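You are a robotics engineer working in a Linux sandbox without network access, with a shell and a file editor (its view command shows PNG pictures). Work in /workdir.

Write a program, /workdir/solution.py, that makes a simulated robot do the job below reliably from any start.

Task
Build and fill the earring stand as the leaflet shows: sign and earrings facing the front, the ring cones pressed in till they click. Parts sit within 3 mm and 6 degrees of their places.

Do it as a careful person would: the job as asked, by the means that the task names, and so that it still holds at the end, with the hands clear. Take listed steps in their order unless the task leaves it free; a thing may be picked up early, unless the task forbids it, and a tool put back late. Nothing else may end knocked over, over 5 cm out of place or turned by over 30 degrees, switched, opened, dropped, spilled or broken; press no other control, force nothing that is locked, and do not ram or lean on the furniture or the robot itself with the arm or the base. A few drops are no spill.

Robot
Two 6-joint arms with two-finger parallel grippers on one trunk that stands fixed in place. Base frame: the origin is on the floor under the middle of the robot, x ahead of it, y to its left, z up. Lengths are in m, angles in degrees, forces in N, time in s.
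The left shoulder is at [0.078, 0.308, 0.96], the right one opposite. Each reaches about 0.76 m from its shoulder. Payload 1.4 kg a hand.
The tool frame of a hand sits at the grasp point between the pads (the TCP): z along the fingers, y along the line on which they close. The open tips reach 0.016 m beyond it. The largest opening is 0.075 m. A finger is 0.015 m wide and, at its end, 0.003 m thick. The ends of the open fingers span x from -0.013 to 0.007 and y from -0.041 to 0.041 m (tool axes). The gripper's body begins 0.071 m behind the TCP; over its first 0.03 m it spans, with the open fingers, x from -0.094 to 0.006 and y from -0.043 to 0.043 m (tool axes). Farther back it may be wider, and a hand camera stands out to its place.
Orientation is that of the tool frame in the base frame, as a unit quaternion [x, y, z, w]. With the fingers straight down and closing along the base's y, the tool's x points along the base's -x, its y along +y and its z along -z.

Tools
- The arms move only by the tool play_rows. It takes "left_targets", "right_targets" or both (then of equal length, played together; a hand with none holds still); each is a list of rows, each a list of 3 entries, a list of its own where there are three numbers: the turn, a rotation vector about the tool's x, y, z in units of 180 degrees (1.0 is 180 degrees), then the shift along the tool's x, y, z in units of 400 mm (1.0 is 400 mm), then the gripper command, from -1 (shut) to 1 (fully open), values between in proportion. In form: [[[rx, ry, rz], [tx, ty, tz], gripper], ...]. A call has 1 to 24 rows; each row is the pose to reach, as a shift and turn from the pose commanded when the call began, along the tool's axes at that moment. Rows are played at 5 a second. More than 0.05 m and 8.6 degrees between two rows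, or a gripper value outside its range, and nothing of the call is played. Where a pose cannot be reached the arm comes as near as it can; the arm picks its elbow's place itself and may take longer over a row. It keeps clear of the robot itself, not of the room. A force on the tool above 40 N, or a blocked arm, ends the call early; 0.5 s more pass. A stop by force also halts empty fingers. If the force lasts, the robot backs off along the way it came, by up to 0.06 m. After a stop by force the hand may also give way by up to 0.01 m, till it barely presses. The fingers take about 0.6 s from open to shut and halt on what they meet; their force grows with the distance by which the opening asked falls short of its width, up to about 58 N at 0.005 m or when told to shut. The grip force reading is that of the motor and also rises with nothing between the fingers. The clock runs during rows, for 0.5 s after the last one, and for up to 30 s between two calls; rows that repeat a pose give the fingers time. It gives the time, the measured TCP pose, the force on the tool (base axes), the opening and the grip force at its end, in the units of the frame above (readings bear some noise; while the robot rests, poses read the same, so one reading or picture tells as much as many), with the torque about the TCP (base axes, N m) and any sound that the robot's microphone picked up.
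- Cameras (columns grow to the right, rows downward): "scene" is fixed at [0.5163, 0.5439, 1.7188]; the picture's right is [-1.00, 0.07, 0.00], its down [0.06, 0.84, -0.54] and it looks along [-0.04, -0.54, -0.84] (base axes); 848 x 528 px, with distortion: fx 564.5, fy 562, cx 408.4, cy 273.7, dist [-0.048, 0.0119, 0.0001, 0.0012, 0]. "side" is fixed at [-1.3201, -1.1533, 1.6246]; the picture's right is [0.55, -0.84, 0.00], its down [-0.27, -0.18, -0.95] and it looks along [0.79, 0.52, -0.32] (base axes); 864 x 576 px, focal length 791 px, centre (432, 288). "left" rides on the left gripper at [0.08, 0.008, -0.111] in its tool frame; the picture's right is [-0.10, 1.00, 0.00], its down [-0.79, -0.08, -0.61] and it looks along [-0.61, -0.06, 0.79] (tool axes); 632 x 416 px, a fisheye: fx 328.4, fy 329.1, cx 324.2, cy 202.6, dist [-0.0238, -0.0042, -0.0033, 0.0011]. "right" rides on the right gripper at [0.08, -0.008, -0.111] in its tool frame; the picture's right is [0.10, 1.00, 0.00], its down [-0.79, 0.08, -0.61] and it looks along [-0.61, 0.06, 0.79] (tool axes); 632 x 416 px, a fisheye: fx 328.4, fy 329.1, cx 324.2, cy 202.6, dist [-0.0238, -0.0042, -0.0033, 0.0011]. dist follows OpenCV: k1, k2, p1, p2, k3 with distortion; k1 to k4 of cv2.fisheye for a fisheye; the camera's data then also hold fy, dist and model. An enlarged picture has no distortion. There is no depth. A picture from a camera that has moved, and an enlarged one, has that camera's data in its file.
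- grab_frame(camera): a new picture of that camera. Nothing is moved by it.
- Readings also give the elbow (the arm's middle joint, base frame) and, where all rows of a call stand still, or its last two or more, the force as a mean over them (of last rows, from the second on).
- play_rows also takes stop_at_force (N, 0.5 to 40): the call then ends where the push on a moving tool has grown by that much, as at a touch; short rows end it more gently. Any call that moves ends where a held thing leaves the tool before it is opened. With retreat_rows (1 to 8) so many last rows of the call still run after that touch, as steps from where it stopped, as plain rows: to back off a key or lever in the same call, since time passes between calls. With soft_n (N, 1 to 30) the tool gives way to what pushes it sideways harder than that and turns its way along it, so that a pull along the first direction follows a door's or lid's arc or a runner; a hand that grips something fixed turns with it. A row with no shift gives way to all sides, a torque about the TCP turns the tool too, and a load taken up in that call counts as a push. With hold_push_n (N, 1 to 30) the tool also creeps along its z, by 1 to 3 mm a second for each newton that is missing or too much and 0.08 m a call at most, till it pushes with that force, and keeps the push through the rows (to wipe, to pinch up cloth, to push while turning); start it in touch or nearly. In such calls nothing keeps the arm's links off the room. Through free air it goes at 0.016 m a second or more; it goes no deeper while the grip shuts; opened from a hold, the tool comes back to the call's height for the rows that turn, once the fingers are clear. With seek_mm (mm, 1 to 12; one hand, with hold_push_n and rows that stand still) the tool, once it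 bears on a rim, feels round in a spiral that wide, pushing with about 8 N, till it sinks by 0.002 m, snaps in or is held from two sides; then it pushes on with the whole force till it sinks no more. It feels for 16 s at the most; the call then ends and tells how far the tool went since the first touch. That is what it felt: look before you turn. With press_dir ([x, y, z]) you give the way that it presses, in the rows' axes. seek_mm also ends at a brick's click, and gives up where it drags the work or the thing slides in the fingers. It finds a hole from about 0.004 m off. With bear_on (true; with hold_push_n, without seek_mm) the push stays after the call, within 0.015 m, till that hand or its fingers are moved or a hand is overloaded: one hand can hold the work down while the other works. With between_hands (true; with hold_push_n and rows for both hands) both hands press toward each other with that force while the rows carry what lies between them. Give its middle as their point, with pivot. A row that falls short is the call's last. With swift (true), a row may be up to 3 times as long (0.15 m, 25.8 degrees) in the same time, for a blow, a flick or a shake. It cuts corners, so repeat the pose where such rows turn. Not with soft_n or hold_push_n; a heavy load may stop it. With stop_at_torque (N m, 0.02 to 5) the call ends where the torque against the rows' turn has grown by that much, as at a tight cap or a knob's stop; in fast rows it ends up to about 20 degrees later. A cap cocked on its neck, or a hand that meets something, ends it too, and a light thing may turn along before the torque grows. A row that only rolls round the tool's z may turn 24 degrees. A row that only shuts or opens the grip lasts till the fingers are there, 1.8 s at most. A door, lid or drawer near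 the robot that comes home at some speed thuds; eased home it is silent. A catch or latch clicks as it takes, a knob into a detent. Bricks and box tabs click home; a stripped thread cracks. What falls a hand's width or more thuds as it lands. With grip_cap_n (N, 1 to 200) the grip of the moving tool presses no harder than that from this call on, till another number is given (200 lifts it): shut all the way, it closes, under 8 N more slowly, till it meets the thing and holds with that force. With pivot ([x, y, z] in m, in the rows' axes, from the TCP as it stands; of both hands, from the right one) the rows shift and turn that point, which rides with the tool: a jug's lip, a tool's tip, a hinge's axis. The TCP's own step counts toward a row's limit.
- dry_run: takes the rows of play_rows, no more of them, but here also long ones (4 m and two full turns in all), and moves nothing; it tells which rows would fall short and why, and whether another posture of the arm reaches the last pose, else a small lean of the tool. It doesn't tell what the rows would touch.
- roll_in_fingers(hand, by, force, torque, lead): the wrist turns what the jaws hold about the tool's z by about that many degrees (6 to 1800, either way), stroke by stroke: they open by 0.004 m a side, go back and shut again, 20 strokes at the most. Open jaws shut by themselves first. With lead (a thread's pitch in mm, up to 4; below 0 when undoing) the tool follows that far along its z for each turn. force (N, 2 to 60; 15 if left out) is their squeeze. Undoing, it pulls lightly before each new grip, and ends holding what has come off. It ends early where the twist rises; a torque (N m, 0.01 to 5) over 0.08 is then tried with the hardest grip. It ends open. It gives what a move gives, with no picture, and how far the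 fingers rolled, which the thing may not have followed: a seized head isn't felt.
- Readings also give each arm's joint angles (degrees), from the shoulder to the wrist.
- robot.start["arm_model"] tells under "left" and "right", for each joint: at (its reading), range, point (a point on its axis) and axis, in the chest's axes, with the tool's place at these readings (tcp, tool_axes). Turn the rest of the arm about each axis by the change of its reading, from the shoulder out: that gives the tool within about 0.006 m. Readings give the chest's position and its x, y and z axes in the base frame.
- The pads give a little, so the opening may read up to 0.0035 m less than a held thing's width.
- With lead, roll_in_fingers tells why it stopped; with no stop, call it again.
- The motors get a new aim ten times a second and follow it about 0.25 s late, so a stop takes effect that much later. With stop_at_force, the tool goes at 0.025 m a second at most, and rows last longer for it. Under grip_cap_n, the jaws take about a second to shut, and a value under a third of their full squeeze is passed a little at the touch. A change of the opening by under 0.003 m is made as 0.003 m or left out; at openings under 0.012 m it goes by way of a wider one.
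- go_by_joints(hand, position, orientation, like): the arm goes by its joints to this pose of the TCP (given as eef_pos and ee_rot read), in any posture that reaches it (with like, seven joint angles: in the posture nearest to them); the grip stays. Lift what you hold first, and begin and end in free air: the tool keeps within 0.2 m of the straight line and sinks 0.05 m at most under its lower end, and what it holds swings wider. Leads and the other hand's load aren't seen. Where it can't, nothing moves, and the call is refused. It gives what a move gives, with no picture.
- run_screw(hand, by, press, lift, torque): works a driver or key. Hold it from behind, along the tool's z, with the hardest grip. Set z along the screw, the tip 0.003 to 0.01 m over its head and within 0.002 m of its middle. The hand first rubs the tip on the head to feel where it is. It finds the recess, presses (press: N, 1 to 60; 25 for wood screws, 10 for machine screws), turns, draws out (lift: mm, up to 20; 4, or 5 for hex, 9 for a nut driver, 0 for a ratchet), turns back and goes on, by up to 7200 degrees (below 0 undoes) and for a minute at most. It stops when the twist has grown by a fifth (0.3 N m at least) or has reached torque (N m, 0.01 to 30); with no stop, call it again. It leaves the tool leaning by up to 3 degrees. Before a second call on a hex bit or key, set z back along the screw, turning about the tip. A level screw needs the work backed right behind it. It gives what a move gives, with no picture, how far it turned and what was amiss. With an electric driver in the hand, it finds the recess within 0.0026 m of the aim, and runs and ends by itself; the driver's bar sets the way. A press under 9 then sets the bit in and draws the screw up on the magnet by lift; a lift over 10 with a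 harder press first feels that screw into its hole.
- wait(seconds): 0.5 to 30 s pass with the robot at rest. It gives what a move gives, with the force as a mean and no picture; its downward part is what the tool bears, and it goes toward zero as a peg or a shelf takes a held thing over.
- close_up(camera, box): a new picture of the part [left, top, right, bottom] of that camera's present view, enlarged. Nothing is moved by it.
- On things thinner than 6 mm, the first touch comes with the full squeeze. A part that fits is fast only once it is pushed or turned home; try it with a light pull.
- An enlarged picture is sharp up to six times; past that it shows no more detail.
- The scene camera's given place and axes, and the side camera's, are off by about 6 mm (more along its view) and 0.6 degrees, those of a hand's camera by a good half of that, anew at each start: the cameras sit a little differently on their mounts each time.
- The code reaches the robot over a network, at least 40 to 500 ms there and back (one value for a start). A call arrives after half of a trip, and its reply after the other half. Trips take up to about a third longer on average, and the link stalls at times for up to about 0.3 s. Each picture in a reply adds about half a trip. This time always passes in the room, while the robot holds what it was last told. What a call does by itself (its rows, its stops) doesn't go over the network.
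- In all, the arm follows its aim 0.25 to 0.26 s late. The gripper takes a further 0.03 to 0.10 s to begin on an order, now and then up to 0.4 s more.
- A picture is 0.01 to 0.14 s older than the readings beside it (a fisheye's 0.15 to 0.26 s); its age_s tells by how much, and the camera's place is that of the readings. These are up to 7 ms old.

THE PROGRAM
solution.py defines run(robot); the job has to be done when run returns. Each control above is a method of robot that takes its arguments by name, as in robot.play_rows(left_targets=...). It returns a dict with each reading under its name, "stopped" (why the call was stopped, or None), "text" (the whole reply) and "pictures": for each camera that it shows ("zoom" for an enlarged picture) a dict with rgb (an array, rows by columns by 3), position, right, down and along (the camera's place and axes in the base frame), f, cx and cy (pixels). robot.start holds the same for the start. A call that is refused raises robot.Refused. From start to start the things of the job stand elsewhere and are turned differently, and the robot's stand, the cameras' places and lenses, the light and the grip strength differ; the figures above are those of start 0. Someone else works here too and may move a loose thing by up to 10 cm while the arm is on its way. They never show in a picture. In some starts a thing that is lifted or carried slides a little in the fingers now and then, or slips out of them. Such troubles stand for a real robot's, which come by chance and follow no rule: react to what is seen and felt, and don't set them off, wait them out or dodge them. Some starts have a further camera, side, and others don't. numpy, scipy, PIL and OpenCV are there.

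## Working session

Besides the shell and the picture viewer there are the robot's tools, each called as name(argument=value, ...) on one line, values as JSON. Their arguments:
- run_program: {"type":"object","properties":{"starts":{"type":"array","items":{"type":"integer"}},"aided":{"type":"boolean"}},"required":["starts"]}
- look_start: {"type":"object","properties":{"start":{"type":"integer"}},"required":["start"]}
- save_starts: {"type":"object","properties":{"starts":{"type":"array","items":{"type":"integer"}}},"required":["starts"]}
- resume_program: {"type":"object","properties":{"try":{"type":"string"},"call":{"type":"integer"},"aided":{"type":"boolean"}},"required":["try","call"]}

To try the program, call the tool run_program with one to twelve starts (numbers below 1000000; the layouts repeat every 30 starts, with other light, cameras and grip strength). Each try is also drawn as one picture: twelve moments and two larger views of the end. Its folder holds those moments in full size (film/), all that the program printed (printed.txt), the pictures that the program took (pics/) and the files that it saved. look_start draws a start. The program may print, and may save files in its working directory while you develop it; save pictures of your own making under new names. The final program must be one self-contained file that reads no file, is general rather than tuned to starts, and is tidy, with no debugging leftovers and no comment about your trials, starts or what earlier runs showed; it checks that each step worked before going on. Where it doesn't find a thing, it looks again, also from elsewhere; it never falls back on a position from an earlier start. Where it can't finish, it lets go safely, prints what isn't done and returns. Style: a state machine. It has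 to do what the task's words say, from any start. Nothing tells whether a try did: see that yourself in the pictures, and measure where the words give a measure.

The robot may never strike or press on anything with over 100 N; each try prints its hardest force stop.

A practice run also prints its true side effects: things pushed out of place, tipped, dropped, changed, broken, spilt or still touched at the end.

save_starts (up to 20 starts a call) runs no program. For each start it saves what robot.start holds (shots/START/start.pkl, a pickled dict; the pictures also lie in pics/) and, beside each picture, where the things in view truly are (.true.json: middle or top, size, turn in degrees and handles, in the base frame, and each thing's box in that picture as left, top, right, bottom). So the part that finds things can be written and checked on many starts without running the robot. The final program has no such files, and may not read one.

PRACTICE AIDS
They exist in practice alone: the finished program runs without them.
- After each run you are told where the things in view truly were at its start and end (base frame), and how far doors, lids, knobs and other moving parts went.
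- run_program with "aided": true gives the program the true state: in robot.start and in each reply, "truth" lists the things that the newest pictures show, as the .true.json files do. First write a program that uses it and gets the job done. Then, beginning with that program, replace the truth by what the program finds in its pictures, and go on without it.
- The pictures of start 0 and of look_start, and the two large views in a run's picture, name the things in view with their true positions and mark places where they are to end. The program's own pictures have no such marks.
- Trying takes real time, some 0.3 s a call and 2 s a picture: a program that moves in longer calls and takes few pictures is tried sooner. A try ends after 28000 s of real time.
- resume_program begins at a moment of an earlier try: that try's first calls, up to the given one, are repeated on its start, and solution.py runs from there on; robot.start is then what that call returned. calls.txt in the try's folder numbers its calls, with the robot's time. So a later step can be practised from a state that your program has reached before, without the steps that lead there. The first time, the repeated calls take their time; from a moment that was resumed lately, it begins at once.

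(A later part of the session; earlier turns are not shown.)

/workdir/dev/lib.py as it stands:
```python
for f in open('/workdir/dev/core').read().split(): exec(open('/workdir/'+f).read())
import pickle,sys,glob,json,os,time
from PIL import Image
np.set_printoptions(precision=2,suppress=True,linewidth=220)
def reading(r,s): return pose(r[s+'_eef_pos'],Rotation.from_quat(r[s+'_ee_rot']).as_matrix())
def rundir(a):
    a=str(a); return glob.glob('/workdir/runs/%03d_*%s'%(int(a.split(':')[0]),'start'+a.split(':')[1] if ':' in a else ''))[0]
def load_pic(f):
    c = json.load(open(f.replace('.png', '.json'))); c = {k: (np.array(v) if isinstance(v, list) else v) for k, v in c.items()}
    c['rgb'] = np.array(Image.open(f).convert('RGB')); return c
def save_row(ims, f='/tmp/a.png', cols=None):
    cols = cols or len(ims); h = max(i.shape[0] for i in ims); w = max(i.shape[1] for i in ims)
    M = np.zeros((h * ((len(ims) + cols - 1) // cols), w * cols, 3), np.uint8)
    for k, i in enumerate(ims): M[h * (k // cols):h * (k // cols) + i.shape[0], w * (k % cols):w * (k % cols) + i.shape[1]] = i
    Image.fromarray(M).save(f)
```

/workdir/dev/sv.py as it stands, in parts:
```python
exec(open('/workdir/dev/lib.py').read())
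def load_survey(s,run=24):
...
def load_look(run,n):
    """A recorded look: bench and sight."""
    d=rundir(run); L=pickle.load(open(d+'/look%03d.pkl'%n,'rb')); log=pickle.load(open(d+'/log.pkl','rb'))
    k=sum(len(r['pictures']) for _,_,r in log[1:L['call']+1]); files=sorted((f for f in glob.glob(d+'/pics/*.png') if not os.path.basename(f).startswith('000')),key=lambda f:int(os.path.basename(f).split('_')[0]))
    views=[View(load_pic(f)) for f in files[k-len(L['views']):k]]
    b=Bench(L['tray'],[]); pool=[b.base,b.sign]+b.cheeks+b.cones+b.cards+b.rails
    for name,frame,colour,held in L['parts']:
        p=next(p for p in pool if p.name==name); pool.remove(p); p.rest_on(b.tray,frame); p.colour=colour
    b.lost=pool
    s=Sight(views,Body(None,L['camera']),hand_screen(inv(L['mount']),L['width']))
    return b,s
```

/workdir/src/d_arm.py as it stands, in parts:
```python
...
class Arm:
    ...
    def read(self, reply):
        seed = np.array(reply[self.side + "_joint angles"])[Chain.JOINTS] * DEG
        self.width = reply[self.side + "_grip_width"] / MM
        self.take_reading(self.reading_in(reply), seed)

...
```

View /workdir/runs/041_start311/film.png

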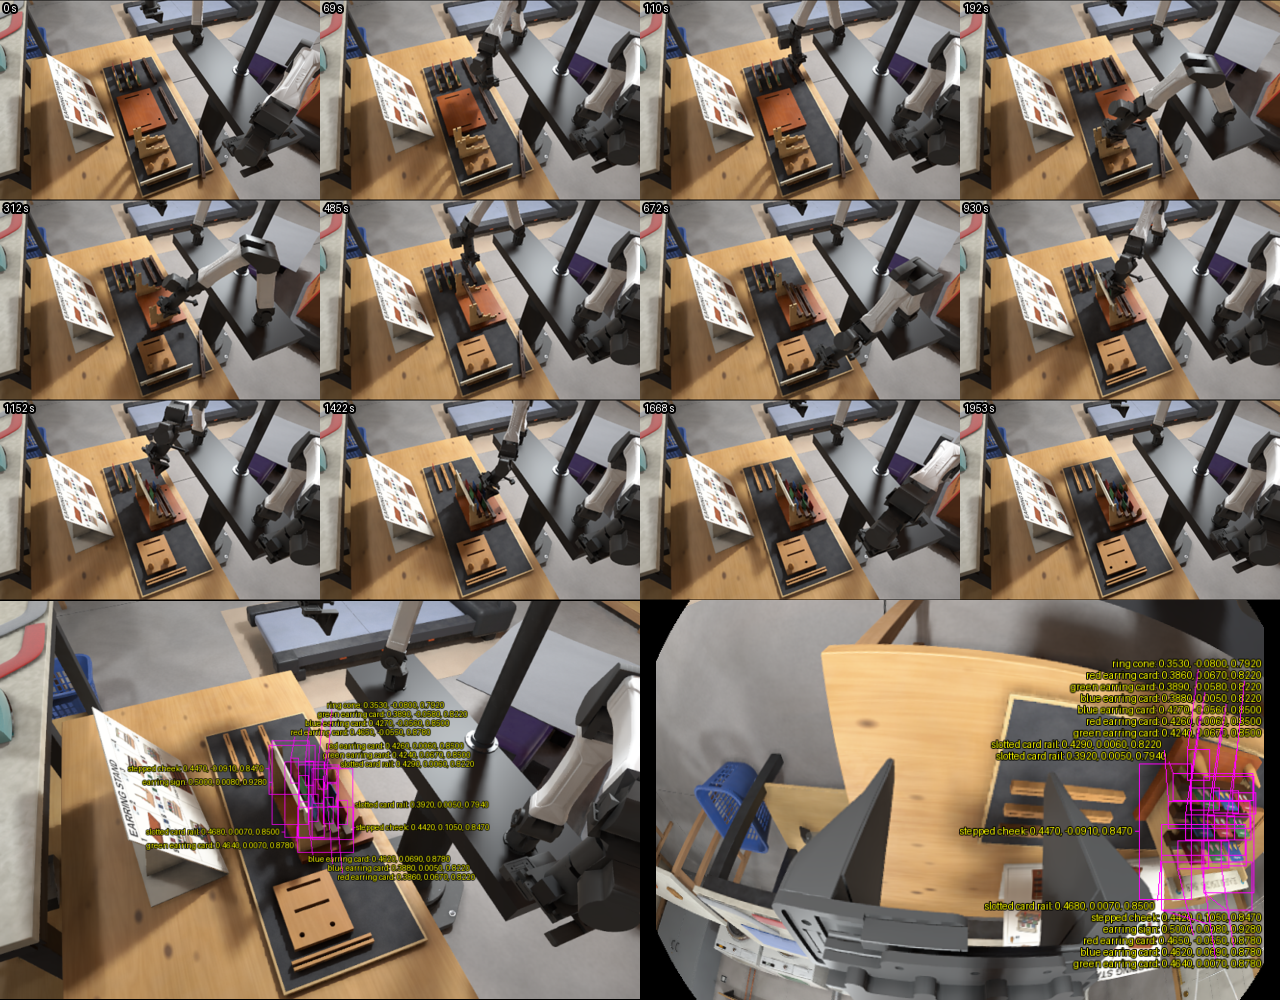

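```bash
cd /workdir; sed -n 790,956p runs/041_start311/calls.txt | awk '{printf "%s:%s:%s ", $1,$2,substr($4,1,4)}'; echo; ls runs/041_start311/pics | wc -l; ls runs/041_start311/pics | tail -12
```

```text
790:1609.4:play 791:1612.8:play 792:1613.1:grab 793:1613.6:clos 794:1619.3:play 795:1619.7:grab 796:1620.3:clos 797:1621.7:grab 798:1622.2:clos 799:1625.8:play 800:1627.5:play 801:1629.3:play 802:1631.2:play 803:1633.2:play 804:1635.6:play 805:1637.8:play 806:1639.6:play 807:1641.3:play 808:1641.7:grab 809:1642.2:clos 810:1645.2:play 811:1647.1:play 812:1649.0:play 813:1650.9:play 814:1652.7:play 815:1654.6:play 816:1656.5:play 817:1658.3:play 818:1659.9:play 819:1661.4:play 820:1668.0:play 821:1670.6:play 822:1675.7:play 823:1676.0:grab 824:1679.9:play 825:1680.2:grab 826:1680.8:grab 827:1683.9:play 828:1688.7:play 829:1689.1:grab 830:1693.0:play 831:1693.4:grab 832:1698.1:play 833:1698.4:grab 834:1698.9:clos 835:1704.0:play 836:1704.4:grab 837:1704.9:clos 838:1709.9:play 839:1710.4:grab 840:1710.9:clos 841:1713.7:play 842:1715.4:play 843:1717.4:play 844:1719.3:play 845:1721.2:play 846:1723.7:play 847:1725.8:play 848:1727.6:play 849:1729.3:play 850:1729.7:grab 851:1730.2:clos 852:1732.1:play 853:1733.9:play 854:1736.2:play 855:1736.6:grab 856:1737.1:clos 857:1744.1:play 858:1744.4:grab 859:1745.0:clos 860:1750.5:play 861:1751.0:grab 862:1751.5:clos 863:1755.4:play 864:1757.4:play 865:1758.8:play 866:1760.9:play 867:1762.6:play 868:1762.9:grab 869:1763.5:clos 870:1771.5:play 871:1775.0:play 872:1775.3:grab 873:1775.8:clos 874:1781.9:play 875:1782.3:grab 876:1782.9:clos 877:1788.7:play 878:1789.1:grab 879:1789.7:clos 880:1795.5:play 881:1796.0:grab 882:1796.5:clos 883:1800.1:play 884:1801.8:play 885:1803.7:play 886:1805.6:play 887:1807.5:play 888:1810.1:play 889:1812.1:play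 890:1814.0:play 891:1815.8:play 892:1816.2:grab 893:1816.7:clos 894:1819.5:play 895:1821.3:play 896:1823.7:play 897:1825.6:play 898:1827.1:play 899:1829.0:play 900:1831.2:play 901:1831.6:grab 902:1832.1:clos 903:1841.5:play 904:1846.0:play 905:1847.2:go_b 906:1847.5:grab 907:1848.1:clos 908:1853.5:play 909:1854.0:grab 910:1854.5:clos 911:1858.3:play 912:1860.3:play 913:1861.8:play 914:1863.8:play 915:1865.5:play 916:1865.8:grab 917:1866.4:clos 918:1873.2:play 919:1875.1:play 920:1875.5:grab 921:1876.0:clos 922:1881.7:play 923:1882.1:grab 924:1882.6:clos 925:1886.2:play 926:1887.8:play 927:1889.7:play 928:1891.7:play 929:1893.6:play 930:1896.1:play 931:1898.2:play 932:1900.0:play 933:1901.7:play 934:1902.1:grab 935:1902.6:clos 936:1905.6:play 937:1907.5:play 938:1909.4:play 939:1911.3:play 940:1912.7:play 941:1914.6:play 942:1916.9:play 943:1917.3:grab 944:1917.9:clos 945:1924.8:play 946:1930.1:play 947:1930.5:grab 948:1934.7:play 949:1935.0:grab 950:1935.7:grab 951:1939.0:play 952:1943.8:play 953:1944.1:grab 954:1948.1:play 955:1948.4:grab 956:1952.3:play 
788
982_left.json
982_left.png
983_zoom.json
983_zoom.png
985_left.json
985_left.png
986_zoom.json
986_zoom.png
996_left.json
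996_left.png
997_zoom.json
997_zoom.png
```

```bash
cd /workdir; cat > dev/endpics.py <<'E'
# last survey picture of the stand from each try of a run
exec(open('/workdir/dev/lib.py').read())
ims=[]
for d in sorted(glob.glob('/workdir/runs/%03d_*'%int(sys.argv[1]))):
    files=sorted(glob.glob(d+'/pics/*.png'),key=lambda f:int(os.path.basename(f).split('_')[0]))
    z=[f for f in files if 'zoom' in f][-1]; k=files.index(z)
    im=np.array(Image.open(files[k-1]).convert('RGB')); zi=np.array(Image.open(z).convert('RGB').resize((300,300)))
    s=np.array(Image.open(files[k+1]).convert('RGB'))[20:320,60:400]
    im=np.hstack([zi,s]); im=np.ascontiguousarray(np.clip(255*(im/255)**0.7,0,255).astype(np.uint8))
    cv2.putText(im,d[-3:],(5,20),0,0.7,(255,255,0),2); ims.append(im)
save_row(ims,cols=3)
E
python3 dev/endpics.py 41
```

```text
(no output)
```

View /tmp/a.png

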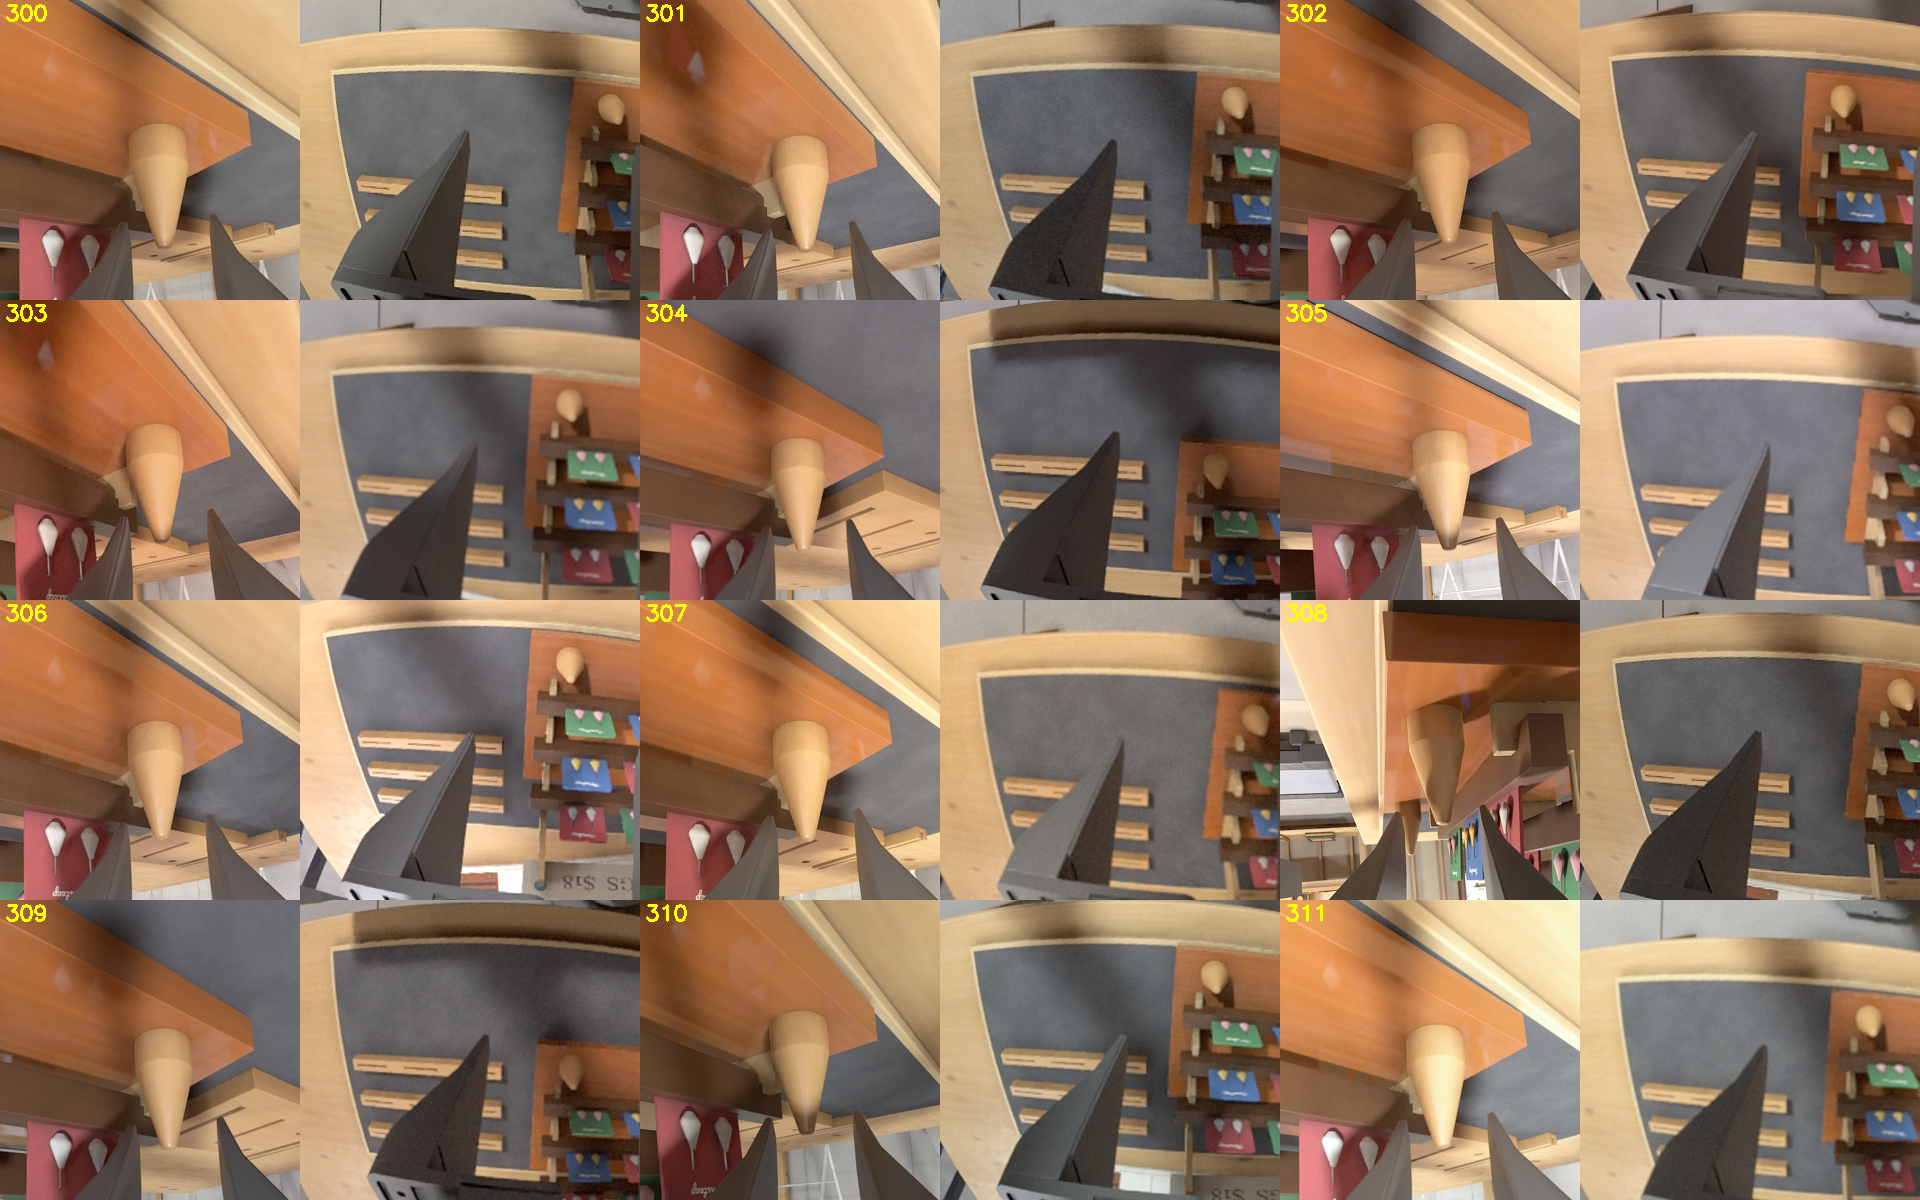

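run_program(starts=[312,313,314,315,316,317,318,319,320,321,322,323])

```text
start 312: the program ran to its end; ended at 1932 s after 897 calls; force stops 0; side effects: none; picture: runs/042_start312/film.png
truly, at the start (base frame, m): stepped cheek middle [0.538, 0.19, 0.843], turned -90.0 degrees; stepped cheek middle [0.538, 0.245, 0.843], turned -90.0 degrees; slotted card rail middle [0.369, 0.24, 0.763], turned -134.0 degrees; slotted card rail middle [0.375, 0.0, 0.763], turned -90.0 degrees; slotted card rail middle [0.385, -0.265, 0.763], turned -90.0 degrees; earring sign middle [0.525, 0.355, 0.777], turned 0.0 degrees; red earring card middle [0.472, -0.339, 0.783], turned -90.0 degrees; blue earring card middle [0.472, -0.267, 0.783], turned -90.0 degrees; green earring card middle [0.472, -0.195, 0.783], turned -90.0 degrees; green earring card middle [0.527, -0.195, 0.783], turned -90.0 degrees; red earring card middle [0.527, -0.339, 0.783], turned -90.0 degrees; blue earring card middle [0.527, -0.267, 0.783], turned -90.0 degrees; blue earring card middle [0.582, -0.267, 0.783], turned -90.0 degrees; green earring card middle [0.582, -0.195, 0.783], turned -90.0 degrees; red earring card middle [0.582, -0.339, 0.783], turned -90.0 degrees; ring cone middle [0.505, 0.3, 0.787], turned -90.0 degrees
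truly, at the end (base frame, m): stepped cheek middle [0.452, -0.085, 0.847], turned -90.0 degrees; stepped cheek middle [0.451, 0.111, 0.847], turned -90.0 degrees; slotted card rail middle [0.399, 0.012, 0.794], turned 90.0 degrees; slotted card rail middle [0.475, 0.013, 0.85], turned -90.0 degrees; slotted card rail middle [0.437, 0.013, 0.822], turned -90.0 degrees; earring sign middle [0.508, 0.013, 0.928], turned -90.0 degrees; red earring card middle [0.471, -0.049, 0.878], turned -90.0 degrees; blue earring card middle [0.471, 0.075, 0.878], turned -90.0 degrees; green earring card middle [0.471, 0.013, 0.878], turned -90.0 degrees; green earring card middle [0.433, 0.075, 0.85], turned -90.0 degrees; red earring card middle [0.433, 0.012, 0.85], turned -90.0 degrees; blue earring card middle [0.433, -0.049, 0.85], turned -90.0 degrees; blue earring card middle [0.395, 0.012, 0.822], turned -90.0 degrees; green earring card middle [0.395, -0.05, 0.822], turned -90.0 degrees; red earring card middle [0.395, 0.074, 0.822], turned -90.0 degrees; ring cone middle [0.358, -0.073, 0.792], turned -90.0 degrees
fetch: the rail is not where it was
The earring stand is built and filled.

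start 313: the program ran to its end; ended at 1582 s after 843 calls; force stops 0; side effects: none; picture: runs/042_start313/film.png
truly, at the start (base frame, m): stepped cheek middle [0.538, 0.24, 0.843], turned -90.0 degrees; stepped cheek middle [0.538, 0.295, 0.843], turned -90.0 degrees; slotted card rail middle [0.35, 0.318, 0.763], turned 110.0 degrees; slotted card rail middle [0.375, 0.05, 0.763], turned -90.0 degrees; slotted card rail middle [0.385, -0.215, 0.763], turned -90.0 degrees; earring sign middle [0.525, 0.405, 0.777], turned 0.0 degrees; red earring card middle [0.472, -0.289, 0.783], turned -90.0 degrees; blue earring card middle [0.472, -0.217, 0.783], turned -90.0 degrees; green earring card middle [0.472, -0.145, 0.783], turned -90.0 degrees; green earring card middle [0.527, -0.145, 0.783], turned -90.0 degrees; red earring card middle [0.527, -0.289, 0.783], turned -90.0 degrees; blue earring card middle [0.527, -0.217, 0.783], turned -90.0 degrees; blue earring card middle [0.582, -0.217, 0.783], turned -90.0 degrees; green earring card middle [0.582, -0.145, 0.783], turned -90.0 degrees; red earring card middle [0.582, -0.289, 0.783], turned -90.0 degrees; ring cone middle [0.505, 0.35, 0.787], turned -90.0 degrees
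truly, at the end (base frame, m): stepped cheek middle [0.443, -0.059, 0.847], turned -90.0 degrees; stepped cheek middle [0.443, 0.137, 0.847], turned -90.0 degrees; slotted card rail middle [0.39, 0.039, 0.794], turned 90.0 degrees; slotted card rail middle [0.466, 0.039, 0.85], turned -90.0 degrees; slotted card rail middle [0.428, 0.039, 0.822], turned -90.0 degrees; earring sign middle [0.499, 0.039, 0.928], turned -90.0 degrees; red earring card middle [0.463, -0.023, 0.878], turned -90.0 degrees; blue earring card middle [0.463, 0.102, 0.878], turned -90.0 degrees; green earring card middle [0.463, 0.039, 0.878], turned -90.0 degrees; green earring card middle [0.425, 0.101, 0.85], turned -90.0 degrees; red earring card middle [0.425, 0.039, 0.85], turned -90.0 degrees; blue earring card middle [0.425, -0.023, 0.85], turned -90.0 degrees; blue earring card middle [0.387, 0.038, 0.822], turned -90.0 degrees; green earring card middle [0.387, -0.023, 0.822], turned -90.0 degrees; red earring card middle [0.387, 0.1, 0.822], turned -90.0 degrees; ring cone middle [0.35, -0.046, 0.792], turned -90.0 degrees
The earring stand is built and filled.

start 314: the program ran to its end; ended at 1400 s after 831 calls; force stops 0; side effects: none; picture: runs/042_start314/film.png
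truly, at the start (base frame, m): stepped cheek middle [0.538, 0.29, 0.843], turned -90.0 degrees; stepped cheek middle [0.538, 0.345, 0.843], turned -90.0 degrees; slotted card rail middle [0.332, 0.4, 0.763], turned -95.0 degrees; slotted card rail middle [0.359, 0.113, 0.763], turned 104.0 degrees; slotted card rail middle [0.379, -0.193, 0.763], turned 85.0 degrees; earring sign middle [0.525, 0.455, 0.777], turned 0.0 degrees; red earring card middle [0.472, -0.239, 0.783], turned -90.0 degrees; blue earring card middle [0.472, -0.167, 0.783], turned -90.0 degrees; green earring card middle [0.472, -0.095, 0.783], turned -90.0 degrees; green earring card middle [0.527, -0.095, 0.783], turned -90.0 degrees; red earring card middle [0.527, -0.239, 0.783], turned -90.0 degrees; blue earring card middle [0.527, -0.167, 0.783], turned -90.0 degrees; blue earring card middle [0.582, -0.167, 0.783], turned -90.0 degrees; green earring card middle [0.582, -0.095, 0.783], turned -90.0 degrees; red earring card middle [0.582, -0.239, 0.783], turned -90.0 degrees; ring cone middle [0.505, 0.4, 0.787], turned -90.0 degrees
truly, at the end (base frame, m): stepped cheek middle [0.439, -0.012, 0.847], turned -90.0 degrees; stepped cheek middle [0.441, 0.184, 0.847], turned -90.0 degrees; slotted card rail middle [0.388, 0.086, 0.794], turned 89.0 degrees; slotted card rail middle [0.464, 0.086, 0.85], turned -91.0 degrees; slotted card rail middle [0.426, 0.086, 0.822], turned 89.0 degrees; earring sign middle [0.497, 0.085, 0.928], turned -91.0 degrees; red earring card middle [0.459, 0.023, 0.878], turned -91.0 degrees; blue earring card middle [0.461, 0.147, 0.878], turned -91.0 degrees; green earring card middle [0.46, 0.085, 0.878], turned -91.0 degrees; green earring card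 middle [0.423, 0.149, 0.85], turned -91.0 degrees; red earring card middle [0.422, 0.086, 0.85], turned -91.0 degrees; blue earring card middle [0.421, 0.024, 0.85], turned -91.0 degrees; blue earring card middle [0.384, 0.085, 0.822], turned -91.0 degrees; green earring card middle [0.383, 0.024, 0.822], turned -91.0 degrees; red earring card middle [0.385, 0.148, 0.822], turned -91.0 degrees; ring cone middle [0.346, 0.001, 0.792], turned -91.0 degrees
The earring stand is built and filled.

start 315: the program ran to its end; ended at 1628 s after 845 calls; force stops 0; side effects: none; picture: runs/042_start315/film.png
truly, at the start (base frame, m): stepped cheek middle [0.538, 0.24, 0.843], turned -90.0 degrees; stepped cheek middle [0.538, 0.295, 0.843], turned -90.0 degrees; slotted card rail middle [0.37, 0.315, 0.763], turned -90.0 degrees; slotted card rail middle [0.375, 0.05, 0.763], turned -90.0 degrees; slotted card rail middle [0.426, -0.364, 0.762], turned 95.0 degrees; earring sign middle [0.525, 0.405, 0.777], turned 0.0 degrees; red earring card middle [0.472, -0.289, 0.783], turned -90.0 degrees; blue earring card middle [0.472, -0.217, 0.783], turned -90.0 degrees; green earring card middle [0.472, -0.145, 0.783], turned -90.0 degrees; green earring card middle [0.527, -0.145, 0.783], turned -90.0 degrees; red earring card middle [0.527, -0.289, 0.783], turned -90.0 degrees; blue earring card middle [0.527, -0.217, 0.783], turned -90.0 degrees; blue earring card middle [0.582, -0.217, 0.783], turned -90.0 degrees; green earring card middle [0.582, -0.145, 0.783], turned -90.0 degrees; red earring card middle [0.582, -0.289, 0.783], turned -90.0 degrees; ring cone middle [0.505, 0.35, 0.787], turned -90.0 degrees
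truly, at the end (base frame, m): stepped cheek middle [0.447, -0.063, 0.847], turned -90.0 degrees; stepped cheek middle [0.446, 0.133, 0.847], turned -90.0 degrees; slotted card rail middle [0.432, 0.035, 0.822], turned -90.0 degrees; slotted card rail middle [0.47, 0.035, 0.85], turned -90.0 degrees; slotted card rail middle [0.394, 0.034, 0.794], turned -90.0 degrees; earring sign middle [0.502, 0.035, 0.928], turned -90.0 degrees; red earring card middle [0.466, -0.027, 0.878], turned -90.0 degrees; blue earring card middle [0.466, 0.098, 0.878], turned -90.0 degrees; green earring card middle [0.466, 0.034, 0.878], turned -90.0 degrees; green earring card middle [0.428, 0.097, 0.85], turned -90.0 degrees; red earring card middle [0.428, 0.035, 0.85], turned -90.0 degrees; blue earring card middle [0.428, -0.027, 0.85], turned -90.0 degrees; blue earring card middle [0.391, 0.034, 0.822], turned -90.0 degrees; green earring card middle [0.39, -0.028, 0.822], turned -90.0 degrees; red earring card middle [0.39, 0.096, 0.822], turned -90.0 degrees; ring cone middle [0.353, -0.051, 0.792], turned -88.0 degrees
The earring stand is built and filled.

start 316: the program ran to its end; ended at 1525 s after 851 calls; force stops 0; side effects: none; picture: runs/042_start316/film.png
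truly, at the start (base frame, m): stepped cheek middle [0.538, 0.14, 0.843], turned -90.0 degrees; stepped cheek middle [0.538, 0.195, 0.843], turned -90.0 degrees; slotted card rail middle [0.37, 0.215, 0.763], turned -90.0 degrees; slotted card rail middle [0.375, -0.05, 0.763], turned -90.0 degrees; slotted card rail middle [0.42, -0.376, 0.763], turned -78.0 degrees; earring sign middle [0.525, 0.305, 0.777], turned 0.0 degrees; red earring card middle [0.472, -0.389, 0.783], turned -90.0 degrees; blue earring card middle [0.472, -0.317, 0.783], turned -90.0 degrees; green earring card middle [0.472, -0.245, 0.783], turned -90.0 degrees; green earring card middle [0.527, -0.245, 0.783], turned -90.0 degrees; red earring card middle [0.527, -0.389, 0.783], turned -90.0 degrees; blue earring card middle [0.527, -0.317, 0.783], turned -90.0 degrees; blue earring card middle [0.582, -0.317, 0.783], turned -90.0 degrees; green earring card middle [0.582, -0.245, 0.783], turned -90.0 degrees; red earring card middle [0.582, -0.389, 0.783], turned -90.0 degrees; ring cone middle [0.505, 0.25, 0.787], turned -90.0 degrees
truly, at the end (base frame, m): stepped cheek middle [0.44, -0.118, 0.847], turned -90.0 degrees; stepped cheek middle [0.44, 0.078, 0.847], turned -90.0 degrees; slotted card rail middle [0.425, -0.02, 0.822], turned -90.0 degrees; slotted card rail middle [0.463, -0.02, 0.85], turned -90.0 degrees; slotted card rail middle [0.387, -0.02, 0.794], turned -90.0 degrees; earring sign middle [0.496, -0.02, 0.928], turned -90.0 degrees; red earring card middle [0.459, -0.082, 0.878], turned -90.0 degrees; blue earring card middle [0.459, 0.042, 0.878], turned -90.0 degrees; green earring card middle [0.459, -0.02, 0.878], turned -90.0 degrees; green earring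 card middle [0.421, 0.042, 0.85], turned -90.0 degrees; red earring card middle [0.422, -0.02, 0.85], turned -90.0 degrees; blue earring card middle [0.422, -0.082, 0.85], turned -90.0 degrees; blue earring card middle [0.386, -0.021, 0.822], turned -90.0 degrees; green earring card middle [0.385, -0.082, 0.822], turned -90.0 degrees; red earring card middle [0.383, 0.042, 0.822], turned -90.0 degrees; ring cone middle [0.347, -0.105, 0.792], turned -90.0 degrees
The earring stand is built and filled.

start 317: the program ran to its end; ended at 1860 s after 895 calls; force stops 0; side effects: none; picture: runs/042_start317/film.png
truly, at the start (base frame, m): stepped cheek middle [0.538, 0.19, 0.843], turned -90.0 degrees; stepped cheek middle [0.538, 0.245, 0.843], turned -90.0 degrees; slotted card rail middle [0.326, 0.102, 0.763], turned -92.0 degrees; slotted card rail middle [0.375, 0.0, 0.763], turned -90.0 degrees; slotted card rail middle [0.385, -0.265, 0.763], turned -90.0 degrees; earring sign middle [0.525, 0.355, 0.777], turned 0.0 degrees; red earring card middle [0.472, -0.339, 0.783], turned -90.0 degrees; blue earring card middle [0.472, -0.267, 0.783], turned -90.0 degrees; green earring card middle [0.472, -0.195, 0.783], turned -90.0 degrees; green earring card middle [0.527, -0.195, 0.783], turned -90.0 degrees; red earring card middle [0.527, -0.339, 0.783], turned -90.0 degrees; blue earring card middle [0.527, -0.267, 0.783], turned -90.0 degrees; blue earring card middle [0.582, -0.267, 0.783], turned -90.0 degrees; green earring card middle [0.582, -0.195, 0.783], turned -90.0 degrees; red earring card middle [0.582, -0.339, 0.783], turned -90.0 degrees; ring cone middle [0.505, 0.3, 0.787], turned -90.0 degrees
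truly, at the end (base frame, m): stepped cheek middle [0.444, -0.077, 0.847], turned -90.0 degrees; stepped cheek middle [0.444, 0.12, 0.847], turned -90.0 degrees; slotted card rail middle [0.429, 0.021, 0.822], turned -90.0 degrees; slotted card rail middle [0.467, 0.022, 0.85], turned -90.0 degrees; slotted card rail middle [0.391, 0.021, 0.794], turned -90.0 degrees; earring sign middle [0.5, 0.022, 0.928], turned -90.0 degrees; red earring card middle [0.464, -0.041, 0.878], turned -90.0 degrees; blue earring card middle [0.463, 0.083, 0.878], turned -90.0 degrees; green earring card middle [0.464, 0.021, 0.878], turned -90.0 degrees; green earring card middle [0.426, 0.083, 0.85], turned -90.0 degrees; red earring card middle [0.426, 0.021, 0.85], turned -90.0 degrees; blue earring card middle [0.426, -0.041, 0.85], turned -90.0 degrees; blue earring card middle [0.39, 0.02, 0.822], turned -90.0 degrees; green earring card middle [0.391, -0.042, 0.822], turned -90.0 degrees; red earring card middle [0.388, 0.083, 0.822], turned -90.0 degrees; ring cone middle [0.351, -0.064, 0.792], turned -87.0 degrees
fetch: the cheek has slid in the fingers
fetch: the rail is not where it was
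The earring stand is built and filled.

start 318: the program ran to its end; ended at 1647 s after 935 calls; force stops 0; side effects: none; picture: runs/042_start318/film.png
truly, at the start (base frame, m): stepped cheek middle [0.488, 0.14, 0.843], turned -90.0 degrees; stepped cheek middle [0.488, 0.195, 0.843], turned -90.0 degrees; slotted card rail middle [0.32, 0.215, 0.763], turned -90.0 degrees; slotted card rail middle [0.302, -0.109, 0.763], turned 85.0 degrees; slotted card rail middle [0.482, -0.484, 0.748], turned -9.0 degrees; earring sign middle [0.475, 0.305, 0.777], turned 0.0 degrees; red earring card middle [0.422, -0.389, 0.783], turned -90.0 degrees; blue earring card middle [0.422, -0.317, 0.783], turned -90.0 degrees; green earring card middle [0.422, -0.245, 0.783], turned -90.0 degrees; green earring card middle [0.477, -0.245, 0.783], turned -90.0 degrees; red earring card middle [0.477, -0.389, 0.783], turned -90.0 degrees; blue earring card middle [0.477, -0.317, 0.783], turned -90.0 degrees; blue earring card middle [0.532, -0.317, 0.783], turned -90.0 degrees; green earring card middle [0.532, -0.245, 0.783], turned -90.0 degrees; red earring card middle [0.532, -0.389, 0.783], turned -90.0 degrees; ring cone middle [0.455, 0.25, 0.787], turned -90.0 degrees
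truly, at the end (base frame, m): stepped cheek middle [0.446, -0.115, 0.847], turned -90.0 degrees; stepped cheek middle [0.446, 0.081, 0.847], turned -90.0 degrees; slotted card rail middle [0.431, -0.017, 0.822], turned -90.0 degrees; slotted card rail middle [0.469, -0.017, 0.85], turned -90.0 degrees; slotted card rail middle [0.393, -0.017, 0.794], turned 90.0 degrees; earring sign middle [0.502, -0.017, 0.928], turned -90.0 degrees; red earring card middle [0.465, -0.078, 0.878], turned -90.0 degrees; blue earring card middle [0.466, 0.045, 0.878], turned -90.0 degrees; green earring card middle [0.465, -0.017, 0.878], turned -90.0 degrees; green earring card middle [0.428, 0.044, 0.85], turned -90.0 degrees; red earring card middle [0.428, -0.018, 0.85], turned -90.0 degrees; blue earring card middle [0.428, -0.08, 0.85], turned -90.0 degrees; blue earring card middle [0.389, -0.017, 0.822], turned -90.0 degrees; green earring card middle [0.389, -0.079, 0.822], turned -90.0 degrees; red earring card middle [0.39, 0.044, 0.822], turned -90.0 degrees; ring cone middle [0.352, -0.102, 0.792], turned -89.0 degrees
The earring stand is built and filled.

start 319: the program ran to its end; ended at 2164 s after 1241 calls; force stops 0; side effects: none; picture: runs/042_start319/film.png
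truly, at the start (base frame, m): stepped cheek middle [0.538, 0.29, 0.843], turned -90.0 degrees; stepped cheek middle [0.538, 0.345, 0.843], turned -90.0 degrees; slotted card rail middle [0.327, 0.34, 0.763], turned -83.0 degrees; slotted card rail middle [0.375, 0.1, 0.763], turned -90.0 degrees; slotted card rail middle [0.407, -0.224, 0.763], turned -72.0 degrees; earring sign middle [0.525, 0.455, 0.777], turned 0.0 degrees; red earring card middle [0.472, -0.239, 0.783], turned -90.0 degrees; blue earring card middle [0.472, -0.167, 0.783], turned -90.0 degrees; green earring card middle [0.472, -0.095, 0.783], turned -90.0 degrees; green earring card middle [0.527, -0.095, 0.783], turned -90.0 degrees; red earring card middle [0.527, -0.239, 0.783], turned -90.0 degrees; blue earring card middle [0.527, -0.167, 0.783], turned -90.0 degrees; blue earring card middle [0.582, -0.167, 0.783], turned -90.0 degrees; green earring card middle [0.582, -0.095, 0.783], turned -90.0 degrees; red earring card middle [0.582, -0.239, 0.783], turned -90.0 degrees; ring cone middle [0.505, 0.4, 0.787], turned -90.0 degrees
truly, at the end (base frame, m): stepped cheek middle [0.447, -0.01, 0.847], turned -89.0 degrees; stepped cheek middle [0.446, 0.186, 0.847], turned -89.0 degrees; slotted card rail middle [0.394, 0.087, 0.794], turned -90.0 degrees; slotted card rail middle [0.47, 0.088, 0.85], turned 90.0 degrees; slotted card rail middle [0.431, 0.088, 0.822], turned -90.0 degrees; earring sign middle [0.502, 0.089, 0.928], turned -90.0 degrees; red earring card middle [0.466, 0.026, 0.878], turned -90.0 degrees; blue earring card middle [0.465, 0.151, 0.878], turned -90.0 degrees; green earring card middle [0.466, 0.089, 0.878], turned -90.0 degrees; green earring card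 middle [0.427, 0.151, 0.85], turned -90.0 degrees; red earring card middle [0.428, 0.088, 0.85], turned -90.0 degrees; blue earring card middle [0.428, 0.026, 0.85], turned -90.0 degrees; blue earring card middle [0.39, 0.087, 0.822], turned -90.0 degrees; green earring card middle [0.39, 0.025, 0.822], turned -90.0 degrees; red earring card middle [0.389, 0.148, 0.822], turned -90.0 degrees; ring cone middle [0.353, 0.002, 0.792], turned -89.0 degrees
fit_in: the rail does not go in
fit_in: the rail does not go in
The earring stand is built and filled.

start 320: the program ran to its end; ended at 2674 s after 1465 calls; force stops 0; side effects: none; picture: runs/042_start320/film.png
truly, at the start (base frame, m): stepped cheek middle [0.538, 0.09, 0.843], turned -90.0 degrees; stepped cheek middle [0.538, 0.145, 0.843], turned -90.0 degrees; slotted card rail middle [0.37, 0.165, 0.763], turned -90.0 degrees; slotted card rail middle [0.354, -0.15, 0.763], turned -118.0 degrees; slotted card rail middle [0.43, -0.502, 0.763], turned 98.0 degrees; earring sign middle [0.525, 0.255, 0.777], turned 0.0 degrees; red earring card middle [0.472, -0.439, 0.783], turned -90.0 degrees; blue earring card middle [0.472, -0.367, 0.783], turned -90.0 degrees; green earring card middle [0.472, -0.295, 0.783], turned -90.0 degrees; green earring card middle [0.527, -0.295, 0.783], turned -90.0 degrees; red earring card middle [0.527, -0.439, 0.783], turned -90.0 degrees; blue earring card middle [0.527, -0.367, 0.783], turned -90.0 degrees; blue earring card middle [0.582, -0.367, 0.783], turned -90.0 degrees; green earring card middle [0.582, -0.295, 0.783], turned -90.0 degrees; red earring card middle [0.582, -0.439, 0.783], turned -90.0 degrees; ring cone middle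 [0.505, 0.2, 0.787], turned -90.0 degrees
truly, at the end (base frame, m): stepped cheek middle [0.446, -0.163, 0.847], turned -90.0 degrees; stepped cheek middle [0.446, 0.033, 0.847], turned -90.0 degrees; slotted card rail middle [0.469, -0.065, 0.85], turned -90.0 degrees; slotted card rail middle [0.431, -0.066, 0.822], turned -90.0 degrees; slotted card rail middle [0.393, -0.066, 0.794], turned -90.0 degrees; earring sign middle [0.501, -0.065, 0.928], turned -90.0 degrees; red earring card middle [0.465, -0.128, 0.878], turned -90.0 degrees; blue earring card middle [0.465, -0.004, 0.878], turned -90.0 degrees; green earring card middle [0.465, -0.066, 0.878], turned -90.0 degrees; green earring card middle [0.427, -0.004, 0.85], turned -90.0 degrees; red earring card middle [0.427, -0.066, 0.85], turned -90.0 degrees; blue earring card middle [0.428, -0.128, 0.85], turned -90.0 degrees; blue earring card middle [0.389, -0.066, 0.822], turned -90.0 degrees; green earring card middle [0.389, -0.128, 0.822], turned -90.0 degrees; red earring card middle [0.389, -0.004, 0.822], turned -90.0 degrees; ring cone middle [0.352, -0.15, 0.792], turned -90.0 degrees
fit_in: the rail has slid in the fingers
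fit_in: the left hand does not get to its place
park: the left hand does not get to its place
park: the rail has slid in the fingers
fit_in: the rail does not go in
fit_in: the rail does not go in
fit_in: the top rail does not sit well
fetch: the rail has moved
fetch: the rail is not where it was
fetch: the right arm fell short: stopped in row 4 (right hand): the held thing left the tool; the commanded pose is now the measured one
fit_in: the card has slid in the fingers
The earring stand is built and filled.

start 321: the program ran to its end; ended at 1480 s after 860 calls; force stops 0; side effects: none; picture: runs/042_start321/film.png
truly, at the start (base frame, m): stepped cheek middle [0.538, 0.19, 0.843], turned -90.0 degrees; stepped cheek middle [0.538, 0.245, 0.843], turned -90.0 degrees; slotted card rail middle [0.37, 0.265, 0.763], turned -90.0 degrees; slotted card rail middle [0.375, 0.0, 0.763], turned -90.0 degrees; slotted card rail middle [0.405, -0.426, 0.748], turned -175.0 degrees; earring sign middle [0.525, 0.355, 0.777], turned 0.0 degrees; red earring card middle [0.472, -0.339, 0.783], turned -90.0 degrees; blue earring card middle [0.472, -0.267, 0.783], turned -90.0 degrees; green earring card middle [0.472, -0.195, 0.783], turned -90.0 degrees; green earring card middle [0.527, -0.195, 0.783], turned -90.0 degrees; red earring card middle [0.527, -0.339, 0.783], turned -90.0 degrees; blue earring card middle [0.527, -0.267, 0.783], turned -90.0 degrees; blue earring card middle [0.582, -0.267, 0.783], turned -90.0 degrees; green earring card middle [0.582, -0.195, 0.783], turned -90.0 degrees; red earring card middle [0.582, -0.339, 0.783], turned -90.0 degrees; ring cone middle [0.505, 0.3, 0.787], turned -90.0 degrees
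truly, at the end (base frame, m): stepped cheek middle [0.452, -0.079, 0.847], turned -89.0 degrees; stepped cheek middle [0.451, 0.117, 0.847], turned -89.0 degrees; slotted card rail middle [0.437, 0.018, 0.822], turned -90.0 degrees; slotted card rail middle [0.474, 0.019, 0.85], turned -90.0 degrees; slotted card rail middle [0.399, 0.018, 0.794], turned -90.0 degrees; earring sign middle [0.507, 0.02, 0.928], turned -90.0 degrees; red earring card middle [0.471, -0.043, 0.878], turned -90.0 degrees; blue earring card middle [0.47, 0.082, 0.878], turned -90.0 degrees; green earring card middle [0.471, 0.019, 0.878], turned -90.0 degrees; green earring card middle [0.433, 0.08, 0.85], turned -90.0 degrees; red earring card middle [0.433, 0.018, 0.85], turned -90.0 degrees; blue earring card middle [0.433, -0.044, 0.85], turned -90.0 degrees; blue earring card middle [0.395, 0.017, 0.822], turned -90.0 degrees; green earring card middle [0.395, -0.045, 0.822], turned -90.0 degrees; red earring card middle [0.395, 0.079, 0.822], turned -90.0 degrees; ring cone middle [0.359, -0.067, 0.792], turned -89.0 degrees
The earring stand is built and filled.

start 322: the program ran to its end; ended at 1520 s after 854 calls; force stops 0; side effects: none; picture: runs/042_start322/film.png
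truly, at the start (base frame, m): stepped cheek middle [0.538, 0.09, 0.843], turned -90.0 degrees; stepped cheek middle [0.538, 0.145, 0.843], turned -90.0 degrees; slotted card rail middle [0.342, 0.157, 0.763], turned 93.0 degrees; slotted card rail middle [0.375, -0.1, 0.763], turned -90.0 degrees; slotted card rail middle [0.385, -0.365, 0.763], turned -90.0 degrees; earring sign middle [0.525, 0.255, 0.777], turned 0.0 degrees; red earring card middle [0.472, -0.439, 0.783], turned -90.0 degrees; blue earring card middle [0.472, -0.367, 0.783], turned -90.0 degrees; green earring card middle [0.472, -0.295, 0.783], turned -90.0 degrees; green earring card middle [0.527, -0.295, 0.783], turned -90.0 degrees; red earring card middle [0.527, -0.439, 0.783], turned -90.0 degrees; blue earring card middle [0.527, -0.367, 0.783], turned -90.0 degrees; blue earring card middle [0.582, -0.367, 0.783], turned -90.0 degrees; green earring card middle [0.582, -0.295, 0.783], turned -90.0 degrees; red earring card middle [0.582, -0.439, 0.783], turned -90.0 degrees; ring cone middle [0.505, 0.2, 0.787], turned -90.0 degrees
truly, at the end (base frame, m): stepped cheek middle [0.442, -0.167, 0.847], turned -90.0 degrees; stepped cheek middle [0.441, 0.029, 0.847], turned -90.0 degrees; slotted card rail middle [0.389, -0.07, 0.794], turned 90.0 degrees; slotted card rail middle [0.465, -0.069, 0.85], turned -90.0 degrees; slotted card rail middle [0.427, -0.07, 0.822], turned -90.0 degrees; earring sign middle [0.497, -0.069, 0.928], turned -90.0 degrees; red earring card middle [0.461, -0.131, 0.878], turned -90.0 degrees; blue earring card middle [0.461, -0.008, 0.878], turned -90.0 degrees; green earring card middle [0.461, -0.07, 0.878], turned -90.0 degrees; green earring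 card middle [0.423, -0.008, 0.85], turned -90.0 degrees; red earring card middle [0.423, -0.07, 0.85], turned -90.0 degrees; blue earring card middle [0.423, -0.132, 0.85], turned -90.0 degrees; blue earring card middle [0.385, -0.071, 0.822], turned -90.0 degrees; green earring card middle [0.385, -0.133, 0.822], turned -90.0 degrees; red earring card middle [0.385, -0.009, 0.822], turned -90.0 degrees; ring cone middle [0.348, -0.155, 0.792], turned -90.0 degrees
The earring stand is built and filled.

start 323: the program ran to its end; ended at 1465 s after 867 calls; force stops 0; side effects: none; picture: runs/042_start323/film.png
truly, at the start (base frame, m): stepped cheek middle [0.538, 0.19, 0.843], turned -90.0 degrees; stepped cheek middle [0.538, 0.245, 0.843], turned -90.0 degrees; slotted card rail middle [0.389, 0.182, 0.763], turned 79.0 degrees; slotted card rail middle [0.37, -0.117, 0.763], turned -107.0 degrees; slotted card rail middle [0.44, -0.414, 0.759], turned -170.0 degrees; earring sign middle [0.525, 0.355, 0.777], turned 0.0 degrees; red earring card middle [0.472, -0.339, 0.783], turned -90.0 degrees; blue earring card middle [0.472, -0.267, 0.783], turned -90.0 degrees; green earring card middle [0.472, -0.195, 0.783], turned -90.0 degrees; green earring card middle [0.527, -0.195, 0.783], turned -90.0 degrees; red earring card middle [0.527, -0.339, 0.783], turned -90.0 degrees; blue earring card middle [0.527, -0.267, 0.783], turned -90.0 degrees; blue earring card middle [0.582, -0.267, 0.783], turned -90.0 degrees; green earring card middle [0.582, -0.195, 0.783], turned -90.0 degrees; red earring card middle [0.582, -0.339, 0.783], turned -90.0 degrees; ring cone middle [0.505, 0.3, 0.787], turned -90.0 degrees
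truly, at the end (base frame, m): stepped cheek middle [0.444, -0.083, 0.847], turned -90.0 degrees; stepped cheek middle [0.445, 0.113, 0.847], turned -90.0 degrees; slotted card rail middle [0.468, 0.015, 0.85], turned 90.0 degrees; slotted card rail middle [0.43, 0.015, 0.822], turned 90.0 degrees; slotted card rail middle [0.392, 0.015, 0.794], turned -90.0 degrees; earring sign middle [0.501, 0.015, 0.928], turned -90.0 degrees; red earring card middle [0.464, -0.047, 0.878], turned -90.0 degrees; blue earring card middle [0.465, 0.077, 0.878], turned -90.0 degrees; green earring card middle [0.464, 0.015, 0.878], turned -90.0 degrees; green earring card middle [0.427, 0.076, 0.85], turned -90.0 degrees; red earring card middle [0.427, 0.014, 0.85], turned -90.0 degrees; blue earring card middle [0.426, -0.047, 0.85], turned -90.0 degrees; blue earring card middle [0.391, 0.015, 0.822], turned -90.0 degrees; green earring card middle [0.389, -0.047, 0.822], turned -90.0 degrees; red earring card middle [0.389, 0.077, 0.822], turned -90.0 degrees; ring cone middle [0.351, -0.069, 0.792], turned -91.0 degrees
The earring stand is built and filled.
```

```bash
cd /workdir; ls; wc -l solution.py; python3 dev/final.py /tmp/check_final.py && cmp /tmp/check_final.py solution.py && echo same; cat dev/endpics.py; python3 dev/endpics.py 42
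```

```text
__pycache__
bp.py
dev
mont.py
old
pics
runs
shots
solution.py
src
start0
summ.py
2093 solution.py
used once: []
attrs never read: set()
unused in outline {'eye'}
2094 lines
same
# last survey picture of the stand from each try of a run
exec(open('/workdir/dev/lib.py').read())
ims=[]
for d in sorted(glob.glob('/workdir/runs/%03d_*'%int(sys.argv[1]))):
    files=sorted(glob.glob(d+'/pics/*.png'),key=lambda f:int(os.path.basename(f).split('_')[0]))
    z=[f for f in files if 'zoom' in f][-1]; k=files.index(z)
    im=np.array(Image.open(files[k-1]).convert('RGB')); zi=np.array(Image.open(z).convert('RGB').resize((300,300)))
    s=np.array(Image.open(files[k+1]).convert('RGB'))[20:320,60:400]
    im=np.hstack([zi,s]); im=np.ascontiguousarray(np.clip(255*(im/255)**0.7,0,255).astype(np.uint8))
    cv2.putText(im,d[-3:],(5,20),0,0.7,(255,255,0),2); ims.append(im)
save_row(ims,cols=3)
```

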